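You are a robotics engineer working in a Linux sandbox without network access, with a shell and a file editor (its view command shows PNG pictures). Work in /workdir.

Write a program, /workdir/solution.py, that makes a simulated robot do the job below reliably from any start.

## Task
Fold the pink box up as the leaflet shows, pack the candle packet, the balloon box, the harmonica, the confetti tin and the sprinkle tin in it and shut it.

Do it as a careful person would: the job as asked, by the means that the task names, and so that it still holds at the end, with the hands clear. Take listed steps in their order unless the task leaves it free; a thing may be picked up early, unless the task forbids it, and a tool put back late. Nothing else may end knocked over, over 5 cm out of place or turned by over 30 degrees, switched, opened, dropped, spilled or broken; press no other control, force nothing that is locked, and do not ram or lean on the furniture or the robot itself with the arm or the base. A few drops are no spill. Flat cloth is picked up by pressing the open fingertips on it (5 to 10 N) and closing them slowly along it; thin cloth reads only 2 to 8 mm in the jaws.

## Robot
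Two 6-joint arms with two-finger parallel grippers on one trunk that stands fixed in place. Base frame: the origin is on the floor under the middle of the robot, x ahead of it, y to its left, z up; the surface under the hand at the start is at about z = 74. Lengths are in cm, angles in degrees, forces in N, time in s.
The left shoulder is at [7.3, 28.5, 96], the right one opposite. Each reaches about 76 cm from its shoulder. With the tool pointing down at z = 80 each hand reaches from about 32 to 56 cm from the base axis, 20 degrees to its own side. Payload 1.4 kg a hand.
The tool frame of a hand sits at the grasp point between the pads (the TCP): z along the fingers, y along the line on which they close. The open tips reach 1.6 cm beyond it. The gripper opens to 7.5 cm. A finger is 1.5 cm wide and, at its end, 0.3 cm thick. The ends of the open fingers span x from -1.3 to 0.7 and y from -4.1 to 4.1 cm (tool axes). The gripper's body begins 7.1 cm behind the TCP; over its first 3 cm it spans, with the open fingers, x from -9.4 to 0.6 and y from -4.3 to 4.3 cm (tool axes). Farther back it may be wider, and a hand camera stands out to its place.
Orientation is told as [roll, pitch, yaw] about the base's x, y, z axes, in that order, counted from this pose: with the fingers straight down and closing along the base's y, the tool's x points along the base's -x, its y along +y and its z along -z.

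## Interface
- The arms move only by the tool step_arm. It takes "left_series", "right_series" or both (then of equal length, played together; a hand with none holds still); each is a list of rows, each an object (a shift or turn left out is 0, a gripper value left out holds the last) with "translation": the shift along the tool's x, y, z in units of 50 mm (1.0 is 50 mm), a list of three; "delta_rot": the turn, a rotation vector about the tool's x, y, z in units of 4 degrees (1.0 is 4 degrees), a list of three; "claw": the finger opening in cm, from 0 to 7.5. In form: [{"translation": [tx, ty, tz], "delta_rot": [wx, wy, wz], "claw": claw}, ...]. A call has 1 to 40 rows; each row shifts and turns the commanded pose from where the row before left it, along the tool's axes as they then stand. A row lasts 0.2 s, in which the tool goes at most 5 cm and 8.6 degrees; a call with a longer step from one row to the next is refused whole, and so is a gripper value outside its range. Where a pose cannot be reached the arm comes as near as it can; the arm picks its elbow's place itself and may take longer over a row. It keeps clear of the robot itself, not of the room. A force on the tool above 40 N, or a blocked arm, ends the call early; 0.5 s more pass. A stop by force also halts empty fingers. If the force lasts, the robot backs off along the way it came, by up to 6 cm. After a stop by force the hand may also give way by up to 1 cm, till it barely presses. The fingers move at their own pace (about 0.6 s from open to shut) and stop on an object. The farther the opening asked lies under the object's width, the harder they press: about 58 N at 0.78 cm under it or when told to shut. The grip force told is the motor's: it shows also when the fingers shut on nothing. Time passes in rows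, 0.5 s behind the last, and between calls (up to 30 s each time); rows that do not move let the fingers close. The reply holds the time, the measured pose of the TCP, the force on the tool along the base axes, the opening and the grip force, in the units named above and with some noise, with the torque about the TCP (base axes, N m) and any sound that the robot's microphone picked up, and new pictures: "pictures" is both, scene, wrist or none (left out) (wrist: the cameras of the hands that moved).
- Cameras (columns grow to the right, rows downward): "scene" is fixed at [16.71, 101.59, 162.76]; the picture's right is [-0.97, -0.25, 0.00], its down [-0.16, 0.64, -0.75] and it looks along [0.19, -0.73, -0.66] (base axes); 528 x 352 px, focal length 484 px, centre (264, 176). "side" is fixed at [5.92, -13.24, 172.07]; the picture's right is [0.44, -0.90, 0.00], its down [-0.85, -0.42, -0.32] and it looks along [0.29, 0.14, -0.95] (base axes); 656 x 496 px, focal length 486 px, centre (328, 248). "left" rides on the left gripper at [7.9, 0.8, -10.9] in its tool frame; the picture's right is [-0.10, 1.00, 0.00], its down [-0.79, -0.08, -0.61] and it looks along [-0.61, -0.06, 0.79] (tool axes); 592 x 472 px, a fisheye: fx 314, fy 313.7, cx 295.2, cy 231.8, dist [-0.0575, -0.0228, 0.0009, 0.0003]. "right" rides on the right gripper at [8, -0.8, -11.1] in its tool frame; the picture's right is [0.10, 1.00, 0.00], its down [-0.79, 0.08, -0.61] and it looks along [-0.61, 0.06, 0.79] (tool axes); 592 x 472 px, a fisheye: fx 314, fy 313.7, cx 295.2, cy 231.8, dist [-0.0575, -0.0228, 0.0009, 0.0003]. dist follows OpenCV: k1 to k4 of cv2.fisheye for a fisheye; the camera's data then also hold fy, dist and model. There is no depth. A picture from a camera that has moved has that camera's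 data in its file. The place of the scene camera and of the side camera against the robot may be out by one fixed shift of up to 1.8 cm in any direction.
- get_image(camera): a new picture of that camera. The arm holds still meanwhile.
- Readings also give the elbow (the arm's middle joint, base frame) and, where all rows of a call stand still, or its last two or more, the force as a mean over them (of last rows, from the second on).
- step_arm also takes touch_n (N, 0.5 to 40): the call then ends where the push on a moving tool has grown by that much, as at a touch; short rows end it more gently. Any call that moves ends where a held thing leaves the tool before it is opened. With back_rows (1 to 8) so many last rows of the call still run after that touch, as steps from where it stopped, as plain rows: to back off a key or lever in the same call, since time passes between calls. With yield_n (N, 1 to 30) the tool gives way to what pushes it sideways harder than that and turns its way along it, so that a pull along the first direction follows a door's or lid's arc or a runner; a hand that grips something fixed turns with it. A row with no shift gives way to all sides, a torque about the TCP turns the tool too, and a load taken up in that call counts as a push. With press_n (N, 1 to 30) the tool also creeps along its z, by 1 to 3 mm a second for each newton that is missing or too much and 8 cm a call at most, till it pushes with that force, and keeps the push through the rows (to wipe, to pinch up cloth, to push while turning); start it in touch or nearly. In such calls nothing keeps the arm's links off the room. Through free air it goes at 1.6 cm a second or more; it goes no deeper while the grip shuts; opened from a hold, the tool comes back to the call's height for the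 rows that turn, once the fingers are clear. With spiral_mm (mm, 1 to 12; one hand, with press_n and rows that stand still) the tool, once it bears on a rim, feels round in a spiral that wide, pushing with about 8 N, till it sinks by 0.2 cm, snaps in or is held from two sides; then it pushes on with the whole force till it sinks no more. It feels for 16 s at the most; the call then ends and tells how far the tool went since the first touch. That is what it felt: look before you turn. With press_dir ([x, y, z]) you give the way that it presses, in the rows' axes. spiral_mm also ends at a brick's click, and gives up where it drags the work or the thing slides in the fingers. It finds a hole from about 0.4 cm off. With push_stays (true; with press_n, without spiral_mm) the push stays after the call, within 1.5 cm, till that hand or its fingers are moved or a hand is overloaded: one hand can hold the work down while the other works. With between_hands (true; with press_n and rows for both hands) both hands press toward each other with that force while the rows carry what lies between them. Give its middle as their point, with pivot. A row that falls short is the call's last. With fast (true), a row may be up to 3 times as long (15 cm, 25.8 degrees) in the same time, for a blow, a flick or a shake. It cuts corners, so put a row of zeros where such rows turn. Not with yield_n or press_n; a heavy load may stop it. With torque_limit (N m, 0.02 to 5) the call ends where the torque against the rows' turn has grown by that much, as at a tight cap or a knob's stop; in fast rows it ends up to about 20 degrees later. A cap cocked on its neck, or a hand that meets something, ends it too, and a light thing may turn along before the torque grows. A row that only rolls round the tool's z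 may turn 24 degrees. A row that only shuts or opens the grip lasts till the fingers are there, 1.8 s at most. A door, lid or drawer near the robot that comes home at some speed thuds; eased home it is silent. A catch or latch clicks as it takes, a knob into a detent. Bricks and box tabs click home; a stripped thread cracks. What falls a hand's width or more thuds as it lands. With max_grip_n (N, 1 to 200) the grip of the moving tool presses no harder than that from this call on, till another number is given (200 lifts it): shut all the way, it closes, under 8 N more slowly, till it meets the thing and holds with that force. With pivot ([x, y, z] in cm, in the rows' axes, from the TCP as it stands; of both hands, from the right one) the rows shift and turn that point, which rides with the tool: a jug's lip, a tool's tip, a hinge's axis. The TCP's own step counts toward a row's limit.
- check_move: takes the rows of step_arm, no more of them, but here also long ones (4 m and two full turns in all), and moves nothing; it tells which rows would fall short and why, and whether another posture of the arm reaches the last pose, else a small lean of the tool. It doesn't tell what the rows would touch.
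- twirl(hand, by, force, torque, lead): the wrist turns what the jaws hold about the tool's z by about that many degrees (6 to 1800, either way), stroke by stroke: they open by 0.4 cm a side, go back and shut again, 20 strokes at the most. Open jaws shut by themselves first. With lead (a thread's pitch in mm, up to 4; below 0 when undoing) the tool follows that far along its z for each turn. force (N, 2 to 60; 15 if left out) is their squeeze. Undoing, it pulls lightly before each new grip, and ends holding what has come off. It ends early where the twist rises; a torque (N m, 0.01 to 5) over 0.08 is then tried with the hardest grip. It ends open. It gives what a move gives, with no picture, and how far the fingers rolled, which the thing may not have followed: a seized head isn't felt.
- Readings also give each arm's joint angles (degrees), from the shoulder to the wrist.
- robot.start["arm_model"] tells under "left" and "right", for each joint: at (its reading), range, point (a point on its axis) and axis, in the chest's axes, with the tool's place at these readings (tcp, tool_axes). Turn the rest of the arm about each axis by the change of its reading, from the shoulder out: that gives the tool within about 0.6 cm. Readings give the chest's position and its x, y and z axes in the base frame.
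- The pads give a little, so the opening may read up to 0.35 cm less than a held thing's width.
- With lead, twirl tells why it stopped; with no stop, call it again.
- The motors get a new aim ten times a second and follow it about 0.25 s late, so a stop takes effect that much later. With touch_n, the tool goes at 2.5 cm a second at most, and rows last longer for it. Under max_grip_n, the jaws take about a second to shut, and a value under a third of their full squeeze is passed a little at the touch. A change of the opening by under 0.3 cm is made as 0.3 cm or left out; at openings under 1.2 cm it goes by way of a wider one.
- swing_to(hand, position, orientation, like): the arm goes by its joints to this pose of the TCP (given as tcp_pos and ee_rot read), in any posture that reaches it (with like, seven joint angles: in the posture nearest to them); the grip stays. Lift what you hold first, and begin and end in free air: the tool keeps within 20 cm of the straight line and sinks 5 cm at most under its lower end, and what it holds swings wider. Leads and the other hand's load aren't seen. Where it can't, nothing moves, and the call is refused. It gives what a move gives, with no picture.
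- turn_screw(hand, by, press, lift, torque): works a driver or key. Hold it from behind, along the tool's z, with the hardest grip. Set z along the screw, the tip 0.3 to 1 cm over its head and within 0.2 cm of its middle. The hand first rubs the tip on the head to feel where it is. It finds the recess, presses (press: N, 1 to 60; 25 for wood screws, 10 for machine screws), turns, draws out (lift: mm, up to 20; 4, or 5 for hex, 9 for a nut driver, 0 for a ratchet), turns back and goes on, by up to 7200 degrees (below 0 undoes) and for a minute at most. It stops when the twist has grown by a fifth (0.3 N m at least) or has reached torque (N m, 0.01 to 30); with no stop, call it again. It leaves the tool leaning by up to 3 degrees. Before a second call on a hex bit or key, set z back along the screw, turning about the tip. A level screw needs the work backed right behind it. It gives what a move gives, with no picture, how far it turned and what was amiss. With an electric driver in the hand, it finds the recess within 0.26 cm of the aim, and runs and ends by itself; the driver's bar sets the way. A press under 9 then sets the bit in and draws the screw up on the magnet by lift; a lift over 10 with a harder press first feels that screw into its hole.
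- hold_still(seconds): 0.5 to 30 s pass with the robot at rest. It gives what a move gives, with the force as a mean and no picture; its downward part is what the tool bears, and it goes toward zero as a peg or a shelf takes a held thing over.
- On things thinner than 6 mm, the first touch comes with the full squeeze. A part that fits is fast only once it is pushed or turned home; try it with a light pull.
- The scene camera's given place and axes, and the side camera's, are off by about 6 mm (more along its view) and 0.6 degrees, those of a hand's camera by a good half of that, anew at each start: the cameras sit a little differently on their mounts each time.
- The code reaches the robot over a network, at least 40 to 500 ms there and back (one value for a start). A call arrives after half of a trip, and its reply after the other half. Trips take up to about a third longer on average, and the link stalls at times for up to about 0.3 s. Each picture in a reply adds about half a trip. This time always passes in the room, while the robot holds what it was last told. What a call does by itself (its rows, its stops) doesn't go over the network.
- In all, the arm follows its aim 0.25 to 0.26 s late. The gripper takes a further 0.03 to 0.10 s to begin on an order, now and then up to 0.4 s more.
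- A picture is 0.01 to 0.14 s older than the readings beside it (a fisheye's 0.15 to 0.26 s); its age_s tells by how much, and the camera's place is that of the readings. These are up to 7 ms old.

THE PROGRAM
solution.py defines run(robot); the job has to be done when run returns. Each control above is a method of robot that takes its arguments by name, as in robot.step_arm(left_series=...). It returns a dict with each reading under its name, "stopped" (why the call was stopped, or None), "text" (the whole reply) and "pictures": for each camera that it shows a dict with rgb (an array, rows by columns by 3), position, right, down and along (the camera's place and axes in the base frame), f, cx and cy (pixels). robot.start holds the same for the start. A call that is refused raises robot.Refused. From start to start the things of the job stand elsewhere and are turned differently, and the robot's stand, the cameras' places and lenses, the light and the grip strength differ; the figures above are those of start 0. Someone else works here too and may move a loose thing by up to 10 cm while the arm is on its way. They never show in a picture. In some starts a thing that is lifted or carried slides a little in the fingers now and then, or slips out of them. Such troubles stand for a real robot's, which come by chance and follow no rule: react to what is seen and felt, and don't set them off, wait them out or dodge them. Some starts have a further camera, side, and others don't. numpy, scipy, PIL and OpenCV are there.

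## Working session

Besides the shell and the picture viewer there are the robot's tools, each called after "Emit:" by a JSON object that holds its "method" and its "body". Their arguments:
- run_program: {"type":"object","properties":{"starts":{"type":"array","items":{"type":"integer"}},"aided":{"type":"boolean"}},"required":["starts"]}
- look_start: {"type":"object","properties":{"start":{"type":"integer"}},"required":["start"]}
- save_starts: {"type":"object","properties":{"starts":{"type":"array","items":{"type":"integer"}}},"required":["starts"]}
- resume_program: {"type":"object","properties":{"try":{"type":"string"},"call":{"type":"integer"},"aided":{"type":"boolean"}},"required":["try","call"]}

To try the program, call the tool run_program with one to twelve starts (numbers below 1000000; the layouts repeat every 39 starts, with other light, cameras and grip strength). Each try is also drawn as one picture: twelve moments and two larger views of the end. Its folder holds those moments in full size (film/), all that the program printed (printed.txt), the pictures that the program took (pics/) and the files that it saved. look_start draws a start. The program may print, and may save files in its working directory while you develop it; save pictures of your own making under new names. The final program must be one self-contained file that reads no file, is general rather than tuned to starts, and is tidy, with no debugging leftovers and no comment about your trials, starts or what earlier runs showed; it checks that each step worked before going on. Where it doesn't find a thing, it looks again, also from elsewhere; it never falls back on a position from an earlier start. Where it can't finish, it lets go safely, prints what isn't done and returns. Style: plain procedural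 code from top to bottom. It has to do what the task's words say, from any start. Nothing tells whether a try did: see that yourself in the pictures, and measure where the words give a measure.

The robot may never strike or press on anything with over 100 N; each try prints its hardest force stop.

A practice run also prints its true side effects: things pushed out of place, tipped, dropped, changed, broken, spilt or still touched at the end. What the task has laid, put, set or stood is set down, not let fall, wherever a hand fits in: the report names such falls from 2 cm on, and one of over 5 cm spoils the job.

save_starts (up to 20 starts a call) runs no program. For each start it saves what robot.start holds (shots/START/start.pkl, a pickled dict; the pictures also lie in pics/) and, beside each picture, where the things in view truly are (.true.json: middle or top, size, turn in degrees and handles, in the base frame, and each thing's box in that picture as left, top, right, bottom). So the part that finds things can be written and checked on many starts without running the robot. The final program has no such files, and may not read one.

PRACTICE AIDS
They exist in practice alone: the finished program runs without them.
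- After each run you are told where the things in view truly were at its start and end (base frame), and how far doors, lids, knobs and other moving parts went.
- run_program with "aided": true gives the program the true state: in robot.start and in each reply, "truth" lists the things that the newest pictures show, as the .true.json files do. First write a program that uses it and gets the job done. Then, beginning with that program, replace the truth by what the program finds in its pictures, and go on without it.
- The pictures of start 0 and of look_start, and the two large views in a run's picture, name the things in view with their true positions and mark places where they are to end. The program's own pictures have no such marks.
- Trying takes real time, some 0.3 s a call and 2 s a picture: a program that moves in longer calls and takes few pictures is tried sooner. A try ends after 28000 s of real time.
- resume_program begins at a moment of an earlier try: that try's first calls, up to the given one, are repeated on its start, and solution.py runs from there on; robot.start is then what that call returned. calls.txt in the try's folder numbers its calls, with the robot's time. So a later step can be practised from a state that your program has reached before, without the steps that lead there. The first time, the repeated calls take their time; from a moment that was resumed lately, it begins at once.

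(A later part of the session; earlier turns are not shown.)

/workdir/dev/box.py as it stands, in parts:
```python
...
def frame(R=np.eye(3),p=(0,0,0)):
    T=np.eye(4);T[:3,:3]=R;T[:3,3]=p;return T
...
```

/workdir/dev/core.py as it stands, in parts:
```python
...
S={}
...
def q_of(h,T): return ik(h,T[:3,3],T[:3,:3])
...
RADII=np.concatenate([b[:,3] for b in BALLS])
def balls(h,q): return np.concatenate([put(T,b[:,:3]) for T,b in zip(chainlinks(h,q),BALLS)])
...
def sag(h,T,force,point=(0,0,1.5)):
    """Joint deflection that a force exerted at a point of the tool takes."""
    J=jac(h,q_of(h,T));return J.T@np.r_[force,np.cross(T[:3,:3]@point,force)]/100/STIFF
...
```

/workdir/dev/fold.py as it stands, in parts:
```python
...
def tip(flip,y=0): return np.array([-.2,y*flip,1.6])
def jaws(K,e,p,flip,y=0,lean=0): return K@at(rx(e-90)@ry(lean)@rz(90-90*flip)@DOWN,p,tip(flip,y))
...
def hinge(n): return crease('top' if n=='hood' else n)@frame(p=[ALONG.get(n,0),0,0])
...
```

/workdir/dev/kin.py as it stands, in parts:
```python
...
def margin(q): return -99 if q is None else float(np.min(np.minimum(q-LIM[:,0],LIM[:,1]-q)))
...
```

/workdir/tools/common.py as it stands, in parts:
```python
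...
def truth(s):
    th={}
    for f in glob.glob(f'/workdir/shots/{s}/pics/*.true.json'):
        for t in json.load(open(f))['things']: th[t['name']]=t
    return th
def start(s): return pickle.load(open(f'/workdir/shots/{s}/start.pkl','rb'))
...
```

```bash
cd /workdir && for r in 068 070 073 074 075 087 088 089 091 092 093; do d=$(ls -d runs/${r}*); echo "=== $d"; cat $d/solution.py | tail -n +3; done; cat dev/rec.py tools/dry.py tools/common.py
```

```text
=== runs/068_start35
import core
np.set_printoptions(precision=2,suppress=True,linewidth=160,legacy='1.25')
def run(robot):
    robot=Rec(robot);restore(robot,'059_start35/mid');follow()
    sync('right');anchor(0,4.5,22,e=118);send();lift_front(x=0);follow()
    assert ang('front')>75 or hasattr(core,'DRY')
    lift_off('left',8);send(pictures='wrist');follow();save('held')
    release(stand_side('sideL',3.5,fl=(1,45),z=2.))
    hold_wall('sideR',2.5,fl=(-1,-30));save('stood')
    unhold();send(pictures='wrist');state('free',*ROLL);follow();save('free')
=== runs/070_start35
import core
np.set_printoptions(precision=2,suppress=True,linewidth=160,legacy='1.25')
def run(robot):
    robot=Rec(robot);restore(robot,'068_start35/free');follow()
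    push_hood();save('rolled')
=== runs/073_start35
import core
np.set_printoptions(precision=2,suppress=True,linewidth=160,legacy='1.25')
def run(robot):
    robot=Rec(robot);restore(robot,'070_start35/rolled');follow()
    h='right';K=crease('front');f,l=-1,30;dz=.85*np.sin(np.radians(l))
    def P(tag,w,z=.7,y=.1,e=90,**k):
        go(h,jaws(K,e,np.r_[0,y,z]+polar(dz,e),f,w/2,l),claw=w,step=.6,**k)
        if tag: send(pictures='wrist');state(tag,*ROLL,h=h);print(put(inv(K)@where(h),tip(f,w/2)),(K[:3,:3].T@S['now'][h+'_contact_force']).round(0),sound())
    go('left',push=None,more=-.45*S['left']['sag'],rows=3);send();state('less',*ROLL);print()
    P('unload',5.4,rows=4)
    P('3.2',3.2,rows=4)
    lift_off('left',7);send();state('off',*ROLL);print()
    for w in(2.4,1.7,1.2,.9,.6): P(w,w,rows=2)
    go(h,claw=2.);wait(h,2);send();go(h,claw=0);wait(h,4);send(pictures='wrist');state('full',*ROLL,h=h);print(S['now']['text'])
    save('squeezed')
    P('open',4,rows=3);lift_off(h);send(pictures='both');state('free',*ROLL,h=h)
=== runs/074_start35
import core
np.set_printoptions(precision=2,suppress=True,linewidth=160,legacy='1.25')
def run(robot):
    robot=Rec(robot);restore(robot,'073_start35/squeezed');follow()
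    h='right';K=crease('front');f,l=-1,30;dz=.85*np.sin(np.radians(l))
    def show(tag): state(tag,*ROLL,h=h);print(put(inv(K)@where(h),tip(f,.45)),(K[:3,:3].T@S['now'][h+'_contact_force']).round(0),sound())
    go(h,claw=0);wait(h,3);send(max_grip_n=10,pictures='wrist');show('light')
    for N in(8,14,20,26):
        go(h,push=[0,0,-N],rows=3);send(pictures='wrist');show(N)
    print(S['now']['text'][-400:])
    save('wiped')
    go(h,rows=3);go(h,claw=1.6);wait(h,3);send(pictures='wrist');show('open')
=== runs/075_start35
import core
np.set_printoptions(precision=2,suppress=True,linewidth=160,legacy='1.25')
def run(robot):
    robot=Rec(robot);restore(robot,'074_start35/wiped');follow()
    h='right';K=crease('front')
    go(h,rows=3);go(h,claw=2.5);wait(h,3);lift_off(h,7);send(pictures='wrist',max_grip_n=200);state('open',*ROLL,h=h);follow()
    go(h,frame(tool(0),[30,-20,92]),joint=True);send()
    h='left';K=crease('front');Q=K@frame(rz(90),[0,-.45,3.92+.1])
    J=lambda z,f,l=0:jaws(Q,90,[0,0,z],f,0,l);f,l=pick(h,lambda f,l:[J(0,f,l)],(0,));print(f)
    hop(h,J(.6,f),claw=0);send(pictures='wrist');settle(h);go(h,J(0,f),step=.3);send();save('over')
    for N in(5,10,15,20,27,34):
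        go(h,push=[0,0,-N],rows=3);send(pictures='wrist');state(N,*ROLL);print(put(inv(K)@where(h),tip(f)),(K[:3,:3].T@S['now'][h+'_contact_force']).round(0),[l for l in S['now']['text'].split('\n') if 'ound' in l or 'lick' in l])
    lift_off(h);send(pictures='both');state('free',*ROLL);save('locked')
=== runs/087_start35
import core
np.set_printoptions(precision=1,suppress=True,linewidth=160,legacy='1.25')
def run(robot):
    robot=Rec(robot);restore(robot,'085_start35/wingR33');follow();h='left'
    sweep('wingR',166);lift_off(h);send();save('wingR')
    carry('sideL',45,12,0);save('moved')
    ratchet('wingL',goal=28);save('wingL30')
    if core.__dict__.get('DRY'): S['ang']['wingL']=30
    sweep('wingL',166);lift_off(h);send();save('wingL')
=== runs/088_start35
import core
np.set_printoptions(precision=1,suppress=True,linewidth=160,legacy='1.25')
def run(robot):
    robot=Rec(robot);restore(robot,'087_start35/wingL');follow();h='left'
    sweep('wingL',168,N=20);sweep('wingR',168,N=20);lift_off(h);send();save('wings')
    carry('sideL',41,13,0);aside('left');save('moved')
    press_ridge();tuck_ear('bearR');tuck_ear('bearL');save('ears')
    lift_lid();save('lid')
=== runs/089_start35
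import core
np.set_printoptions(precision=1,suppress=True,linewidth=160,legacy='1.25')
def run(robot):
    robot=Rec(robot);restore(robot,'088_start35/ears');follow();h='left'
    lift_off('right',5);send();out=press_floor()
    lift_lid();save('lid')
    if core.__dict__.get('DRY'): S['ang']['back']=30
    J=push_lid((60,90,110,125))
    for a in(110,90,70,55): go(h,J(a),step=1.5)
    go(h,J(55,3));send(pictures='both');state('rest',*SHUT);follow()
    go('right',rows=2);go('right',out,step=1.5);send();save('up')
    if core.__dict__.get('DRY'): S['ang']['back']=60
    press_ridge();J=push_lid((90,120,140,150));save('half')
    lift_off('right',6);aside('right');state('alone',*SHUT)
    for a in(158,165,170,175,180):
        go(h,J(a),push=[0,0,-3],step=1.2);send(pictures='wrist');state('%d'%a,*SHUT);print(sound(),inv(S['box'])[:3,:3]@miss(h))
    for N in(6,10,16,24):
        go(h,push=[0,0,-N],rows=3);send(pictures='wrist');state('N%d'%N,*SHUT);print(sound(),inv(S['box'])[:3,:3]@miss(h))
    save('pressed');lift_off(h);send(pictures='both');state('free',*SHUT);print(sound())
=== runs/091_start35
import core
np.set_printoptions(precision=1,suppress=True,linewidth=160,legacy='1.25')
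def run(robot):
    robot=Rec(robot);restore(robot,'087_start35/wingL');follow();h='left';DRY=core.__dict__.get('DRY')
    sweep('wingL',160,N=20);sweep('wingR',160,N=20);lift_off(h);send();save('wings')
    if not DRY and min(ang('wingL'),ang('wingR'))<86: return
    carry('sideL',41,13,0);aside('left');save('moved')
    press_ridge();tuck_ear('bearR');tuck_ear('bearL');save('ears')
    lift_off('right',5);send();out=press_floor()
    lift_lid(goal=56);save('lid')
    if DRY: S['ang']['back']=30
    J=push_lid((125,))
    for a in(110,90,70,55): go(h,J(a),step=1.5)
    go(h,J(55,3));send(pictures='both');state('rest',*SHUT);follow()
    go('right',rows=2);go('right',out,step=1.5);send();save('up')
    if DRY: S['ang']['back']=60
    press_ridge();J=push_lid((135,150));save('half')
    if not DRY and ang_now('lid')<52: return
    for a in(158,165):
        go(h,J(a),push=[0,0,-2],step=1.2);send(pictures='wrist');state('%d'%a,*SHUT);print(sound(),inv(S['box'])[:3,:3]@miss(h))
        if a==158: lift_off('right',6);aside('right');state('alone',*SHUT)
    for a in(170,175,180):
        go(h,J(a),push=[0,0,-3],step=1.2);send(pictures='wrist');state('%d'%a,*SHUT);print(sound(),inv(S['box'])[:3,:3]@miss(h))
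    for N in(6,10,16,24):
        go(h,push=[0,0,-N],rows=3);send(pictures='wrist');state('N%d'%N,*SHUT);print(sound(),inv(S['box'])[:3,:3]@miss(h))
    save('pressed');lift_off(h);send(pictures='both');state('free',*SHUT);print(sound())
=== runs/092_start35
import core
np.set_printoptions(precision=1,suppress=True,linewidth=160,legacy='1.25')
def run(robot):
    robot=Rec(robot);restore(robot,'091_start35/wings');follow();h='left';DRY=core.__dict__.get('DRY')
    overfold('flap',(70,48),e=95)
    carry('sideL',41,13,0);aside('left');save('moved')
    press_ridge();tuck_ear('bearR');tuck_ear('bearL');save('ears')
    lift_off('right',5);send();out=press_floor()
    lift_lid(goal=56);save('lid')
    if DRY: S['ang']['back']=30
    J=push_lid((115,))
    for a in(110,90,70,55): go(h,J(a),step=1.5)
    go(h,J(55,3));send(pictures='both');state('rest',*SHUT);follow()
    go('right',rows=2);go('right',out,step=1.5);send();save('up')
    if DRY: S['ang']['back']=60
    press_ridge(y=-.85,e=56);J=push_lid((135,));save('half')
    for a,N in((145,2),(152,3),(158,4),(163,5),(168,6),(172,7)):
        go(h,J(a),push=[0,0,-N],step=1.2,rows=2);send(pictures='wrist');state('%d'%a,*SHUT);print(sound(),inv(S['box'])[:3,:3]@miss(h),inv(S['box'])[:3,:3]@miss('right'))
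    save('in');go('right',rows=3);go('right',shift(S['right']['aim'],bdir([0,-2,1])),step=.5);send(pictures='wrist');state('alone',*SHUT);lift_off('right',6);aside('right')
    for N in(7,12,20):
        go(h,J(180),push=[0,0,-N],rows=3);send(pictures='wrist');state('N%d'%N,*SHUT);print(sound(),inv(S['box'])[:3,:3]@miss(h))
    save('pressed');go(h,rows=4);go(h,above(h,S[h]['aim'],2),step=.5);lift_off(h,12);send(pictures='both');state('free',*SHUT);print(sound())
    robot.hold_still(seconds=20)
=== runs/093_start35
import core
np.set_printoptions(precision=1,suppress=True,linewidth=160,legacy='1.25')
def run(robot):
    robot=Rec(robot);restore(robot,'076_start35/flap25');follow();h='left';DRY=core.__dict__.get('DRY')
    sweep('flap',112);lift_off(h);send();save('flap')
    carry('sideL',44.5,12,0)
    for n in('wingL','wingR'):
        ratchet(n,goal=18)
        if DRY: S['ang'][n]=20
        for k in range(3):
            if ang(n)<87: sweep(n,160)
            if DRY: S['ang'][n]=90
        lift_off(h);send()
    save('wings')
    if min(ang('wingL'),ang('wingR'))<87: return
    carry('sideL',41,13,0);aside('left');save('moved')
    press_ridge();tuck_ear('bearR');tuck_ear('bearL');save('ears')
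    lift_off('right',5);send();out=press_floor()
    lift_lid(goal=56);save('lid')
    if DRY: S['ang']['back']=30
    J=push_lid((115,))
    for a in(110,90,70,55): go(h,J(a),step=1.5)
    go(h,J(55,3));send(pictures='both');state('rest',*SHUT);follow()
    go('right',rows=2);go('right',out,step=1.5);send();save('up')
    if DRY: S['ang']['back']=60
    press_ridge(y=-1.25,e=56,N=14);J=push_lid((135,));save('half')
    for a,N in((145,2),(152,3),(158,4),(163,5),(166,6),(168,8)):
        go(h,J(a),push=[0,0,-N],step=1.2,rows=2);send(pictures='wrist');state('%d'%a,*SHUT);print(sound(),inv(S['box'])[:3,:3]@miss(h),inv(S['box'])[:3,:3]@miss('right'))
    save('in');go('right',rows=3);go('right',shift(S['right']['aim'],bdir([0,-2,1.3])),step=.4);send(pictures='wrist');state('alone',*SHUT);lift_off('right',6);aside('right')
    for N in(7,12):
        go(h,J(180),push=[0,0,-N],rows=3);send(pictures='wrist');state('N%d'%N,*SHUT);print(sound(),inv(S['box'])[:3,:3]@miss(h))
    save('pressed');go(h,rows=4)
    for a in(170,150,120): go(h,J(a),step=.7);send(pictures='both');state('free',*SHUT)
    robot.hold_still(seconds=20)
import pickle, time
class Rec:
    """Records all calls into log.pkl in the run folder."""
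    def __init__(s, robot):
        s.r=robot; s.start=robot.start; s.Refused=robot.Refused; s.f=open('log.pkl','wb'); s.n=0
        s.note('start',None,robot.start)
    def note(s,name,args,rep):
        pickle.dump((name,args,rep),s.f); s.f.flush()
    def __getattr__(s,name):
        fn=getattr(s.r,name)
        def call(**k):
            rep=fn(**k); s.n+=1; s.note(name,k,rep); return rep
        return call
def load(path):
    out=[]
    with open(path+'/log.pkl','rb') as f:
        while True:
            try: out.append(pickle.load(f))
            except EOFError: return out
"""Kinematics-only dry run of solution.py from a checkpoint."""
import sys,os,runpy;sys.path.insert(0,'/workdir/dev')
os.chdir('/workdir/tmp')
import fold as fold_,core,numpy as np
from core import *
class Fake:
    Refused=RuntimeError
    start={};n=0
    def reply(s):
        r=dict(S['now']);r['stopped']=None
        for h in HANDS:
            T=T_of(h,q_of(h,S[h]['aim'])-S[h]['off']);r[h+'_tcp_pos']=T[:3,3];r[h+'_ee_rot']=eul(T[:3,:3]);r[h+'_joint angles']=np.insert(q_of(h,T),2,0);r[h+'_grip_width']=S[h]['claw']
        return r
    def step_arm(s,**k):
        s.n+=1;Q={}
        for h in HANDS:
            rows=k.get(h+'_series',[]);T=S[h]['cmd'];Q[h]=[]
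            for r in rows[::-1]:
                assert np.linalg.norm(r['translation'])<1 and np.linalg.norm(r.get('delta_rot',0))<2.14,r
                q=q_of(h,T);Q[h].insert(0,q+S[h]['off']-S[h].get('sag',0))
                T=T@inv(frame(turn(4*np.array(r.get('delta_rot',[0,0,0.]))),5*np.array(r['translation'])))
        n=max(map(len,Q.values()));worst={}
        if n<40:
          for i in range(n):
            B=[balls(h,Q[h][i] if Q[h] else q_of(h,S[h]['aim'])) for h in HANDS];v={'arms':clearance(*B)}
            for h,b in zip(HANDS,B):
                if Q[h]: v['table '+h]=(b[:-2,2]-RADII[:-2]).min()-TABLE+.5;v['body '+h]=(b[7:,0]-RADII[7:]).min()-17
            for a,x in v.items():
                if x<worst.get(a,(0,))[0]: worst[a]=(round(float(x),1),i,n)
        for h in HANDS:
            if g:=set().union(*[fold_.graze(T_of(h,q),None,.6) for q in Q[h][::2]+Q[h][-1:]]): worst['body '+h]=g
        if worst: print('\n  !! call',s.n,worst)
        return s.reply()
    def hold_still(s,**k): return s.reply()
    def swing_to(s,**k): return s.reply()
    def get_image(s,camera): return {'pictures':{camera:None}}
core.DRY=True
runpy.run_path('/workdir/solution.py')['run'](Fake())
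import json,pickle,glob,numpy as np,cv2
from PIL import Image
def truth(s):
    th={}
    for f in glob.glob(f'/workdir/shots/{s}/pics/*.true.json'):
        for t in json.load(open(f))['things']: th[t['name']]=t
    return th
def start(s): return pickle.load(open(f'/workdir/shots/{s}/start.pkl','rb'))
def project(pic,P):
    P=np.asarray(P,float); d=P-np.array(pic['position'])
    x=d@np.array(pic['right']);y=d@np.array(pic['down']);z=d@np.array(pic['along'])
    if pic.get('model')=='fisheye':
        r=np.hypot(x,y)+1e-9; t=np.arctan2(r,z); k=pic['dist']
        td=t*(1+k[0]*t**2+k[1]*t**4+k[2]*t**6+k[3]*t**8)
        return np.stack([pic['cx']+pic['f']*td*x/r,pic['cy']+pic['fy']*td*y/r],-1)
    return np.stack([pic['cx']+pic['f']*x/z,pic['cy']+pic['f']*y/z],-1)
def ortho(pic,c,yaw,xr,yr,ppc,z):
    y=np.radians(yaw);R=np.array([[np.cos(y),-np.sin(y)],[np.sin(y),np.cos(y)]])
    u,v=np.meshgrid(np.arange(xr[0],xr[1],1/ppc),np.arange(yr[1],yr[0],-1/ppc))
    p=np.stack([u,v],-1)@R.T+np.array(c[:2])
    P=np.concatenate([p,np.full(u.shape+(1,),z)],-1)
    q=project(pic,P).astype(np.float32)
    return cv2.remap(pic['rgb'],q[...,0],q[...,1],cv2.INTER_CUBIC)
```

```bash
cd /workdir && cat tools/maps.py && python - <<'E'
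import sys;sys.path.insert(0,'tools')
from common import *
t=truth(0)
print([n for n in t])
for s in range(39):
    t=truth(s);b=t['pink box']
    o=[f"{s:2d} box {b['centre'][0]:.0f},{b['centre'][1]:.0f}/{b['yaw']:.0f}"]
    for n,v in t.items():
        if 'pink' in n: continue
        c=v.get('centre') or v.get('top')
        o.append(f"{n.split()[0][:4]} {c[0]:.0f},{c[1]:.0f}"+(f"/{v['yaw']:.0f}" if 'leaf' in n else ''))
    print(' '.join([o[0]]+sorted(o[1:])))
print(t.get('leaflet'))
E
```

```text
import sys;sys.path.insert(0,'tools')
from common import *
ims=[]
for s in map(int,sys.argv[1:]):
    st=start(s);P=st['pictures']
    a=ortho(P['side'],(0,0),-90,(-75,50),(0,95),3,74);b=ortho(P['scene'],(0,0),-90,(-75,50),(0,95),3,74)
    im=np.where((a.sum(2)==0)[...,None],b,a).copy()
    for x in range(0,100,20): cv2.line(im,(0,(95-x)*3),(375,(95-x)*3),(255,255,0),1) if x in(20,60) else 0
    for y in(-30,30): cv2.circle(im,((75-y)*3,89*3),4,(255,0,0),-1)
    cv2.putText(im,str(s),(5,20),0,.7,(255,255,255),2);ims.append(im)
Image.fromarray(np.vstack([np.hstack(ims[i:i+4]) for i in range(0,len(ims),4)])).save('tmp/a.png')
['pink box', 'candle packet', 'pink box inside', 'balloon box', 'harmonica', 'confetti tin', 'sprinkle tin', 'pink box left front ear', 'pink box inner wall', 'pink box wall top', 'pink box front wall', 'pink box left side', 'pink box right front ear', 'pink box left back ear', 'pink box back wall', 'pink box right side']
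 0 box 39,12/-16 ball 37,-28 cand 28,-12 conf 51,-20 harm 35,-16 spri 29,-26
 1 box 54,20/21 ball 47,-11 cand 36,10 conf 34,-20 harm 49,-23 spri 45,-0
 2 box 54,20/22 ball 71,-16 cand 62,-1 conf 42,-15 harm 53,-18 spri 50,-7
 3 box 46,26/29 ball 45,-6 cand 58,2 conf 26,22 harm 33,-5 spri 25,3
 4 box 44,20/-10 ball 51,-14 cand 57,-2 conf 31,2 harm 46,-2 spri 34,-8
 5 box 33,11/23 ball 52,-17 cand 34,-20 conf 51,-5 harm 41,-10 spri 37,-31
 6 box 47,13/3 ball 61,-14 cand 50,-9 conf 66,3 harm 51,-32 spri 52,-23
 7 box 39,16/-24 ball 39,-13 cand 35,-29 conf 55,-14 harm 48,-7 spri 46,-15
 8 box 50,14/1 ball 41,-10 cand 50,-11 conf 61,-15 harm 59,-7 spri 68,4
 9 box 43,14/13 ball 54,-14 cand 36,-11 conf 27,-4 harm 43,-22 spri 43,-7
10 box 42,28/-35 ball 58,8 cand 33,-8 conf 55,-9 harm 49,1 spri 29,3
11 box 52,17/11 ball 72,-3 cand 57,-16 conf 60,-7 harm 47,-5 spri 37,-6
12 box 41,16/10 ball 30,-21 cand 49,-4 conf 29,-7 harm 38,-6 spri 43,-16
13 box 36,23/31 ball 51,-6 cand 38,-6 conf 55,3 harm 23,4 spri 54,-14
14 box 49,18/-3 ball 35,-26 cand 50,-26 conf 52,-10 harm 26,-12 spri 37,-10
15 box 42,34/8 ball 50,-2 cand 29,-8 conf 28,3 harm 36,7 spri 38,-0
16 box 39,19/14 ball 59,-4 cand 41,-24 conf 30,-10 harm 46,-7 spri 50,-22
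17 box 46,15/26 ball 46,-28 cand 41,-16 conf 54,-12 harm 30,-4 spri 39,-8
18 box 39,25/3 ball 37,-25 cand 44,-13 conf 56,3 harm 57,14 spri 43,-3
19 box 50,17/-7 ball 29,-22 cand 33,-4 conf 24,-7 harm 36,-17 spri 56,-15
20 box 37,20/32 ball 26,-6 cand 32,-18 conf 24,3 harm 35,-2 spri 50,-3
21 box 50,31/-2 ball 43,8 cand 39,-4 conf 56,-5 harm 52,-14 spri 47,-3
22 box 40,13/6 ball 46,-16 cand 33,-19 conf 46,-6 harm 25,-3 spri 36,-8
23 box 33,10/-7 ball 47,-20 cand 21,-25 conf 36,-14 harm 39,-24 spri 29,-16
24 box 43,28/-34 ball 55,-4 cand 33,-10 conf 48,5 harm 30,2 spri 54,4
25 box 43,28/-11 ball 45,6 cand 60,-13 conf 54,8 harm 43,-3 spri 31,2
26 box 51,25/16 ball 52,-1 cand 64,5 conf 58,-18 harm 41,-11 spri 40,5
27 box 52,8/-31 ball 54,-19 cand 40,-18 conf 35,-25 harm 35,-6 spri 42,-31
28 box 36,16/-14 ball 47,-7 cand 40,-17 conf 23,-3 harm 24,-20 spri 30,-5
29 box 39,8/23 ball 45,-15 cand 37,-24 conf 34,-14 harm 25,-14 spri 58,-4
30 box 36,22/19 ball 30,-3 cand 39,-21 conf 42,1 harm 21,-4 spri 18,11
31 box 53,26/-36 ball 59,-1 cand 56,-18 conf 43,-20 harm 46,-4 spri 67,3
32 box 44,10/15 ball 54,-12 cand 54,-30 conf 40,-21 harm 36,-12 spri 52,-21
33 box 46,4/-6 ball 60,-29 cand 48,-19 conf 63,-5 harm 62,-12 spri 72,-8
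34 box 48,20/14 ball 65,-16 cand 53,-19 conf 47,-4 harm 33,-10 spri 68,-2
35 box 41,5/14 ball 43,-22 cand 32,-19 conf 59,-16 harm 38,-32 spri 51,-19
36 box 39,13/-30 ball 28,-10 cand 32,-22 conf 54,-10 harm 51,-27 spri 44,-12
37 box 50,18/-9 ball 52,-17 cand 38,-11 conf 49,-6 harm 44,-30 spri 67,-7
38 box 47,13/0 ball 56,-26 cand 41,-16 conf 64,-19 harm 52,-10 spri 43,-8
None
```

```bash
cd /workdir && python tools/maps.py 5 13 20 23 28 30 36 29 1 2 31 27
```

```text
(no output)
```

View /workdir/tmp/a.png

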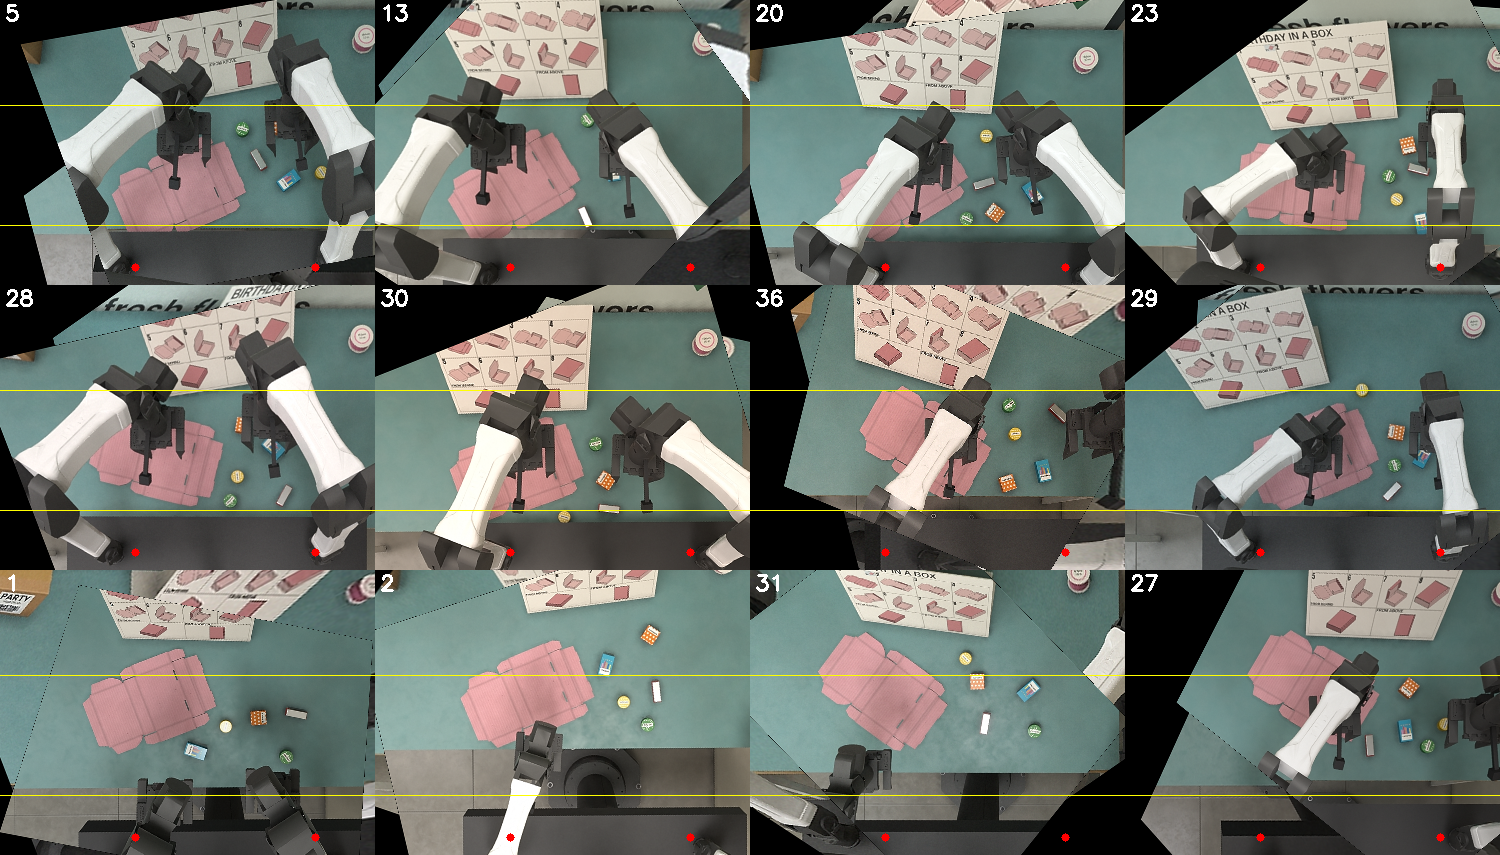

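```bash
cd /workdir && df -h . | tail -1; du -sh runs; ls runs/091_start35 runs/091_start35/pics | head -40 | tr '\n' ' '; head -c 600 runs/091_start35/calls.txt; ls runs/009_start35; cat runs/009_start35/solution.py; python - <<'E'
import sys;sys.path.insert(0,'tools');sys.path.insert(0,'dev')
from common import *
print({round(truth(s)['pink box']['centre'][2],2) for s in range(39)},{tuple(np.round(start(s)['chest position'],1)) for s in range(39)})
t=truth(3)
for n in('candle packet','harmonica','confetti tin','pink box','pink box inside','pink box left side'): print(t[n])
print([ (round(start(s)['left_tcp_pos'][0]),round(start(s)['left_tcp_pos'][1]),round(start(s)['left_tcp_pos'][2]),round(start(s)['right_tcp_pos'][0]),round(start(s)['right_tcp_pos'][1])) for s in range(0,39,4)])
E
```

```text
/dev/vda        252G  2.6G   79G   4% /
1.1G	runs
runs/091_start35: calls.txt ears.ck film film.png half.ck lid.ck log.pkl moved.ck pics pressed.ck printed.txt solution.py up.ck wings.ck  runs/091_start35/pics: 438_left.json 438_left.png 441_left.json 441_left.png 444_left.json 444_left.png 446_right.json 446_right.png 449_left.json 449_left.png 455_left.json 455_left.png 456_left.json 456_left.png 461_left.json 461_left.png 463_right.json 463_right.png 464_left.json 464_left.png 475_left.json 475_left.png 475_scene.json 1 0.8 s swing_to
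2 1.6 s swing_to
3 3.6 s step_arm
4 6.5 s step_arm
5 6.6 s get_image
6 10.6 s step_arm
7 10.8 s get_image
8 16.8 s step_arm
9 16.9 s get_image
10 23.0 s step_arm
11 23.1 s get_image
12 28.2 s step_arm
13 28.3 s get_image
14 32.5 s step_arm
15 32.6 s get_image
16 38.6 s step_arm
17 43.1 s step_arm
18 43.2 s get_image
19 47.3 s step_arm
20 47.4 s get_image
21 53.7 s step_arm
22 53.8 s get_image
23 60.1 s step_arm
24 60.2 s get_image
25 65.5 s step_arm
26 65.6 s get_image
27 69.7 s step_arm
28 69.8 s get_image
29 74.3 s step_arm
30 80.7 s step_arm
31 82.7 s step_arm
32 83.7 s stecal.ck
calls.txt
film
film.png
log.pkl
pics
printed.txt
solution.py
import sys; sys.path.insert(0,'/workdir/dev')
from core import *; from rec import Rec
np.set_printoptions(precision=2,suppress=True,linewidth=160)
def run(robot):
    begin(Rec(robot));b=truth()['pink box'];S['box']=frame(rz(b['yaw']),[*b['centre'][:2],74])
    survey();save('cal')
    h='left';rng=np.random.default_rng(0);B=S['box']
    def rep(tag):
        W=where(h);A=S[h]['aim'];print(tag,put(W,[0,0,1.5])-put(A,[0,0,1.5]),true_q(h)-q_of(h,A),np.array(S['now'].get(h+'_mean force',S['now'][h+'_contact_force'])),S['now'][h+'_moment'])
    move(h,at(tool(0),put(B,[0,0,5])),claw=0);rep('a')
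    for i in range(10):
        move(h,at(tool(0),put(B,[0,0,5]+rng.uniform(-1,1,3)*(3 if i<5 else .4))),step=1);rep('r')
    for lean,tilt,spin in [(0,0,0),(30,0,0),(-20,0,0),(0,25,0)]:
        R=tool(0,lean,tilt,spin)
        move(h,at(R,put(B,[-3,0,3])),at(R,put(B,[-3,0,1])),step=1);print(lean,tilt)
        for z in [.6,.3,0,-.3,-.6,-1,-1.5]:
            move(h,at(R,put(B,[-3,0,z])),step=.3,rest=2);rep(z)
        move(h,at(R,put(B,[-3,0,3])),step=1)
{74.1} {(np.float64(0.0), np.float64(0.0), np.float64(96.0))}
{'name': 'candle packet', 'centre': [57.8, 2.0, 74.8], 'size': [4.0, 7.0, 1.7], 'yaw': -92.0, 'tilt': 0, 'foot_top_z': [74.0, 75.7], 'box': [148, 258, 166, 274]}
{'name': 'harmonica', 'centre': [33.3, -5.0, 74.8], 'size': [7.0, 2.5, 1.7], 'yaw': 139.0, 'tilt': 0, 'foot_top_z': [74.0, 75.7], 'box': [55, 128, 80, 183]}
{'name': 'confetti tin', 'centre': [25.6, 21.7, 74.8], 'size': [4.4, 4.4, 1.7], 'yaw': -16.0, 'tilt': 0, 'foot_top_z': [74.0, 75.7], 'box': [209, 11, 262, 57]}
{'name': 'pink box', 'centre': [45.5, 26.0, 74.1], 'size': [19.3, 13.3, 0.3], 'yaw': 29.0, 'tilt': 0, 'foot_top_z': [74.0, 74.3], 'box': [211, 100, 377, 259]}
{'name': 'pink box inside', 'top': [45.5, 26.1, 74.3], 'size': [16.6, 9.6], 'yaw': 29.0}
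{'name': 'pink box left side', 'centre': [35.4, 20.3, 74.1], 'moves': 'turns', 'axis': [-0.49, 0.87, 0.0], 'pivot': [37.1, 21.3, 74.1], 'now': 0.0, 'shut_open': [90.0, 0.0], 'box': [190, 71, 304, 166]}
[(27, 1, 95, 29, -27), (34, 20, 95, 31, -12), (32, 11, 95, 36, -16), (32, 8, 95, 30, -14), (31, 13, 95, 29, -16), (31, 13, 95, 32, -10), (34, 21, 95, 32, -10), (31, 12, 95, 30, -14), (32, 9, 95, 33, -21), (31, 12, 95, 33, -22)]
```

```bash
cd /workdir && python - <<'E'
import sys;sys.path.insert(0,'dev')
from fold import *
np.set_printoptions(precision=0,suppress=True,linewidth=200)
def best(n,x,y,yaw,d,w,tilt,N=20):
    S['box']=frame(rz(yaw),[x,y,74]);S['ang']={};K=hinge(n);out=[]
    for f in(1,-1):
        T=jaws(K,90+tilt,[0,-d,0],f,-w/2);q=q_of('left',T)
        if q is None: out.append((-99,0,0));continue
        s=sag('left',T,np.array([0,0,-N])+K[:3,:3]@[0,-4,0],tip(f,-w/2));s/=max(1,abs(s).max()/12.5)
        b=balls('left',q+s);out.append((round(margin(q)),round(margin(q+s)),round((b[7:,0]-RADII[7:]).min())))
    return max(out)
for n,d,w in(('wingL',5.2,4.),('sideL',3.5,4.)):
  for tilt in(18,22,30):
    print(n,tilt,[(x,y,yaw,best(n,x,y,yaw,d,w,tilt)) for x,y,yaw in((37,14,0),(40,14,0),(44,14,0),(40,4,0),(40,6,-20),(40,14,20))])
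E
```

```text
wingL 18 [(37, 14, 0, (38, 36, 31)), (40, 14, 0, (37, 35, 34)), (44, 14, 0, (32, 34, 38)), (40, 4, 0, (36, 45, 34)), (40, 6, -20, (27, 40, 41)), (40, 14, 20, (46, 51, 30))]
wingL 22 [(37, 14, 0, (37, 35, 32)), (40, 14, 0, (33, 34, 35)), (44, 14, 0, (26, 33, 39)), (40, 4, 0, (31, 43, 35)), (40, 6, -20, (23, 23, 38)), (40, 14, 20, (41, 50, 30))]
wingL 30 [(37, 14, 0, (27, 30, 34)), (40, 14, 0, (22, 29, 37)), (44, 14, 0, (14, 27, 40)), (40, 4, 0, (21, 20, 37)), (40, 6, -20, (9, 22, 40)), (40, 14, 20, (32, 44, 32))]
sideL 18 [(37, 14, 0, (40, 53, 29)), (40, 14, 0, (36, 49, 32)), (44, 14, 0, (30, 42, 36)), (40, 4, 0, (28, 40, 32)), (40, 6, -20, (29, 42, 29)), (40, 14, 20, (38, 50, 33))]
sideL 22 [(37, 14, 0, (35, 48, 30)), (40, 14, 0, (31, 43, 33)), (44, 14, 0, (24, 36, 37)), (40, 4, 0, (22, 35, 32)), (40, 6, -20, (23, 35, 30)), (40, 14, 20, (34, 46, 34))]
sideL 30 [(37, 14, 0, (25, 37, 31)), (40, 14, 0, (20, 32, 34)), (44, 14, 0, (13, 11, 38)), (40, 4, 0, (10, 22, 34)), (40, 6, -20, (13, 18, 35)), (40, 14, 20, (24, 37, 35))]
```

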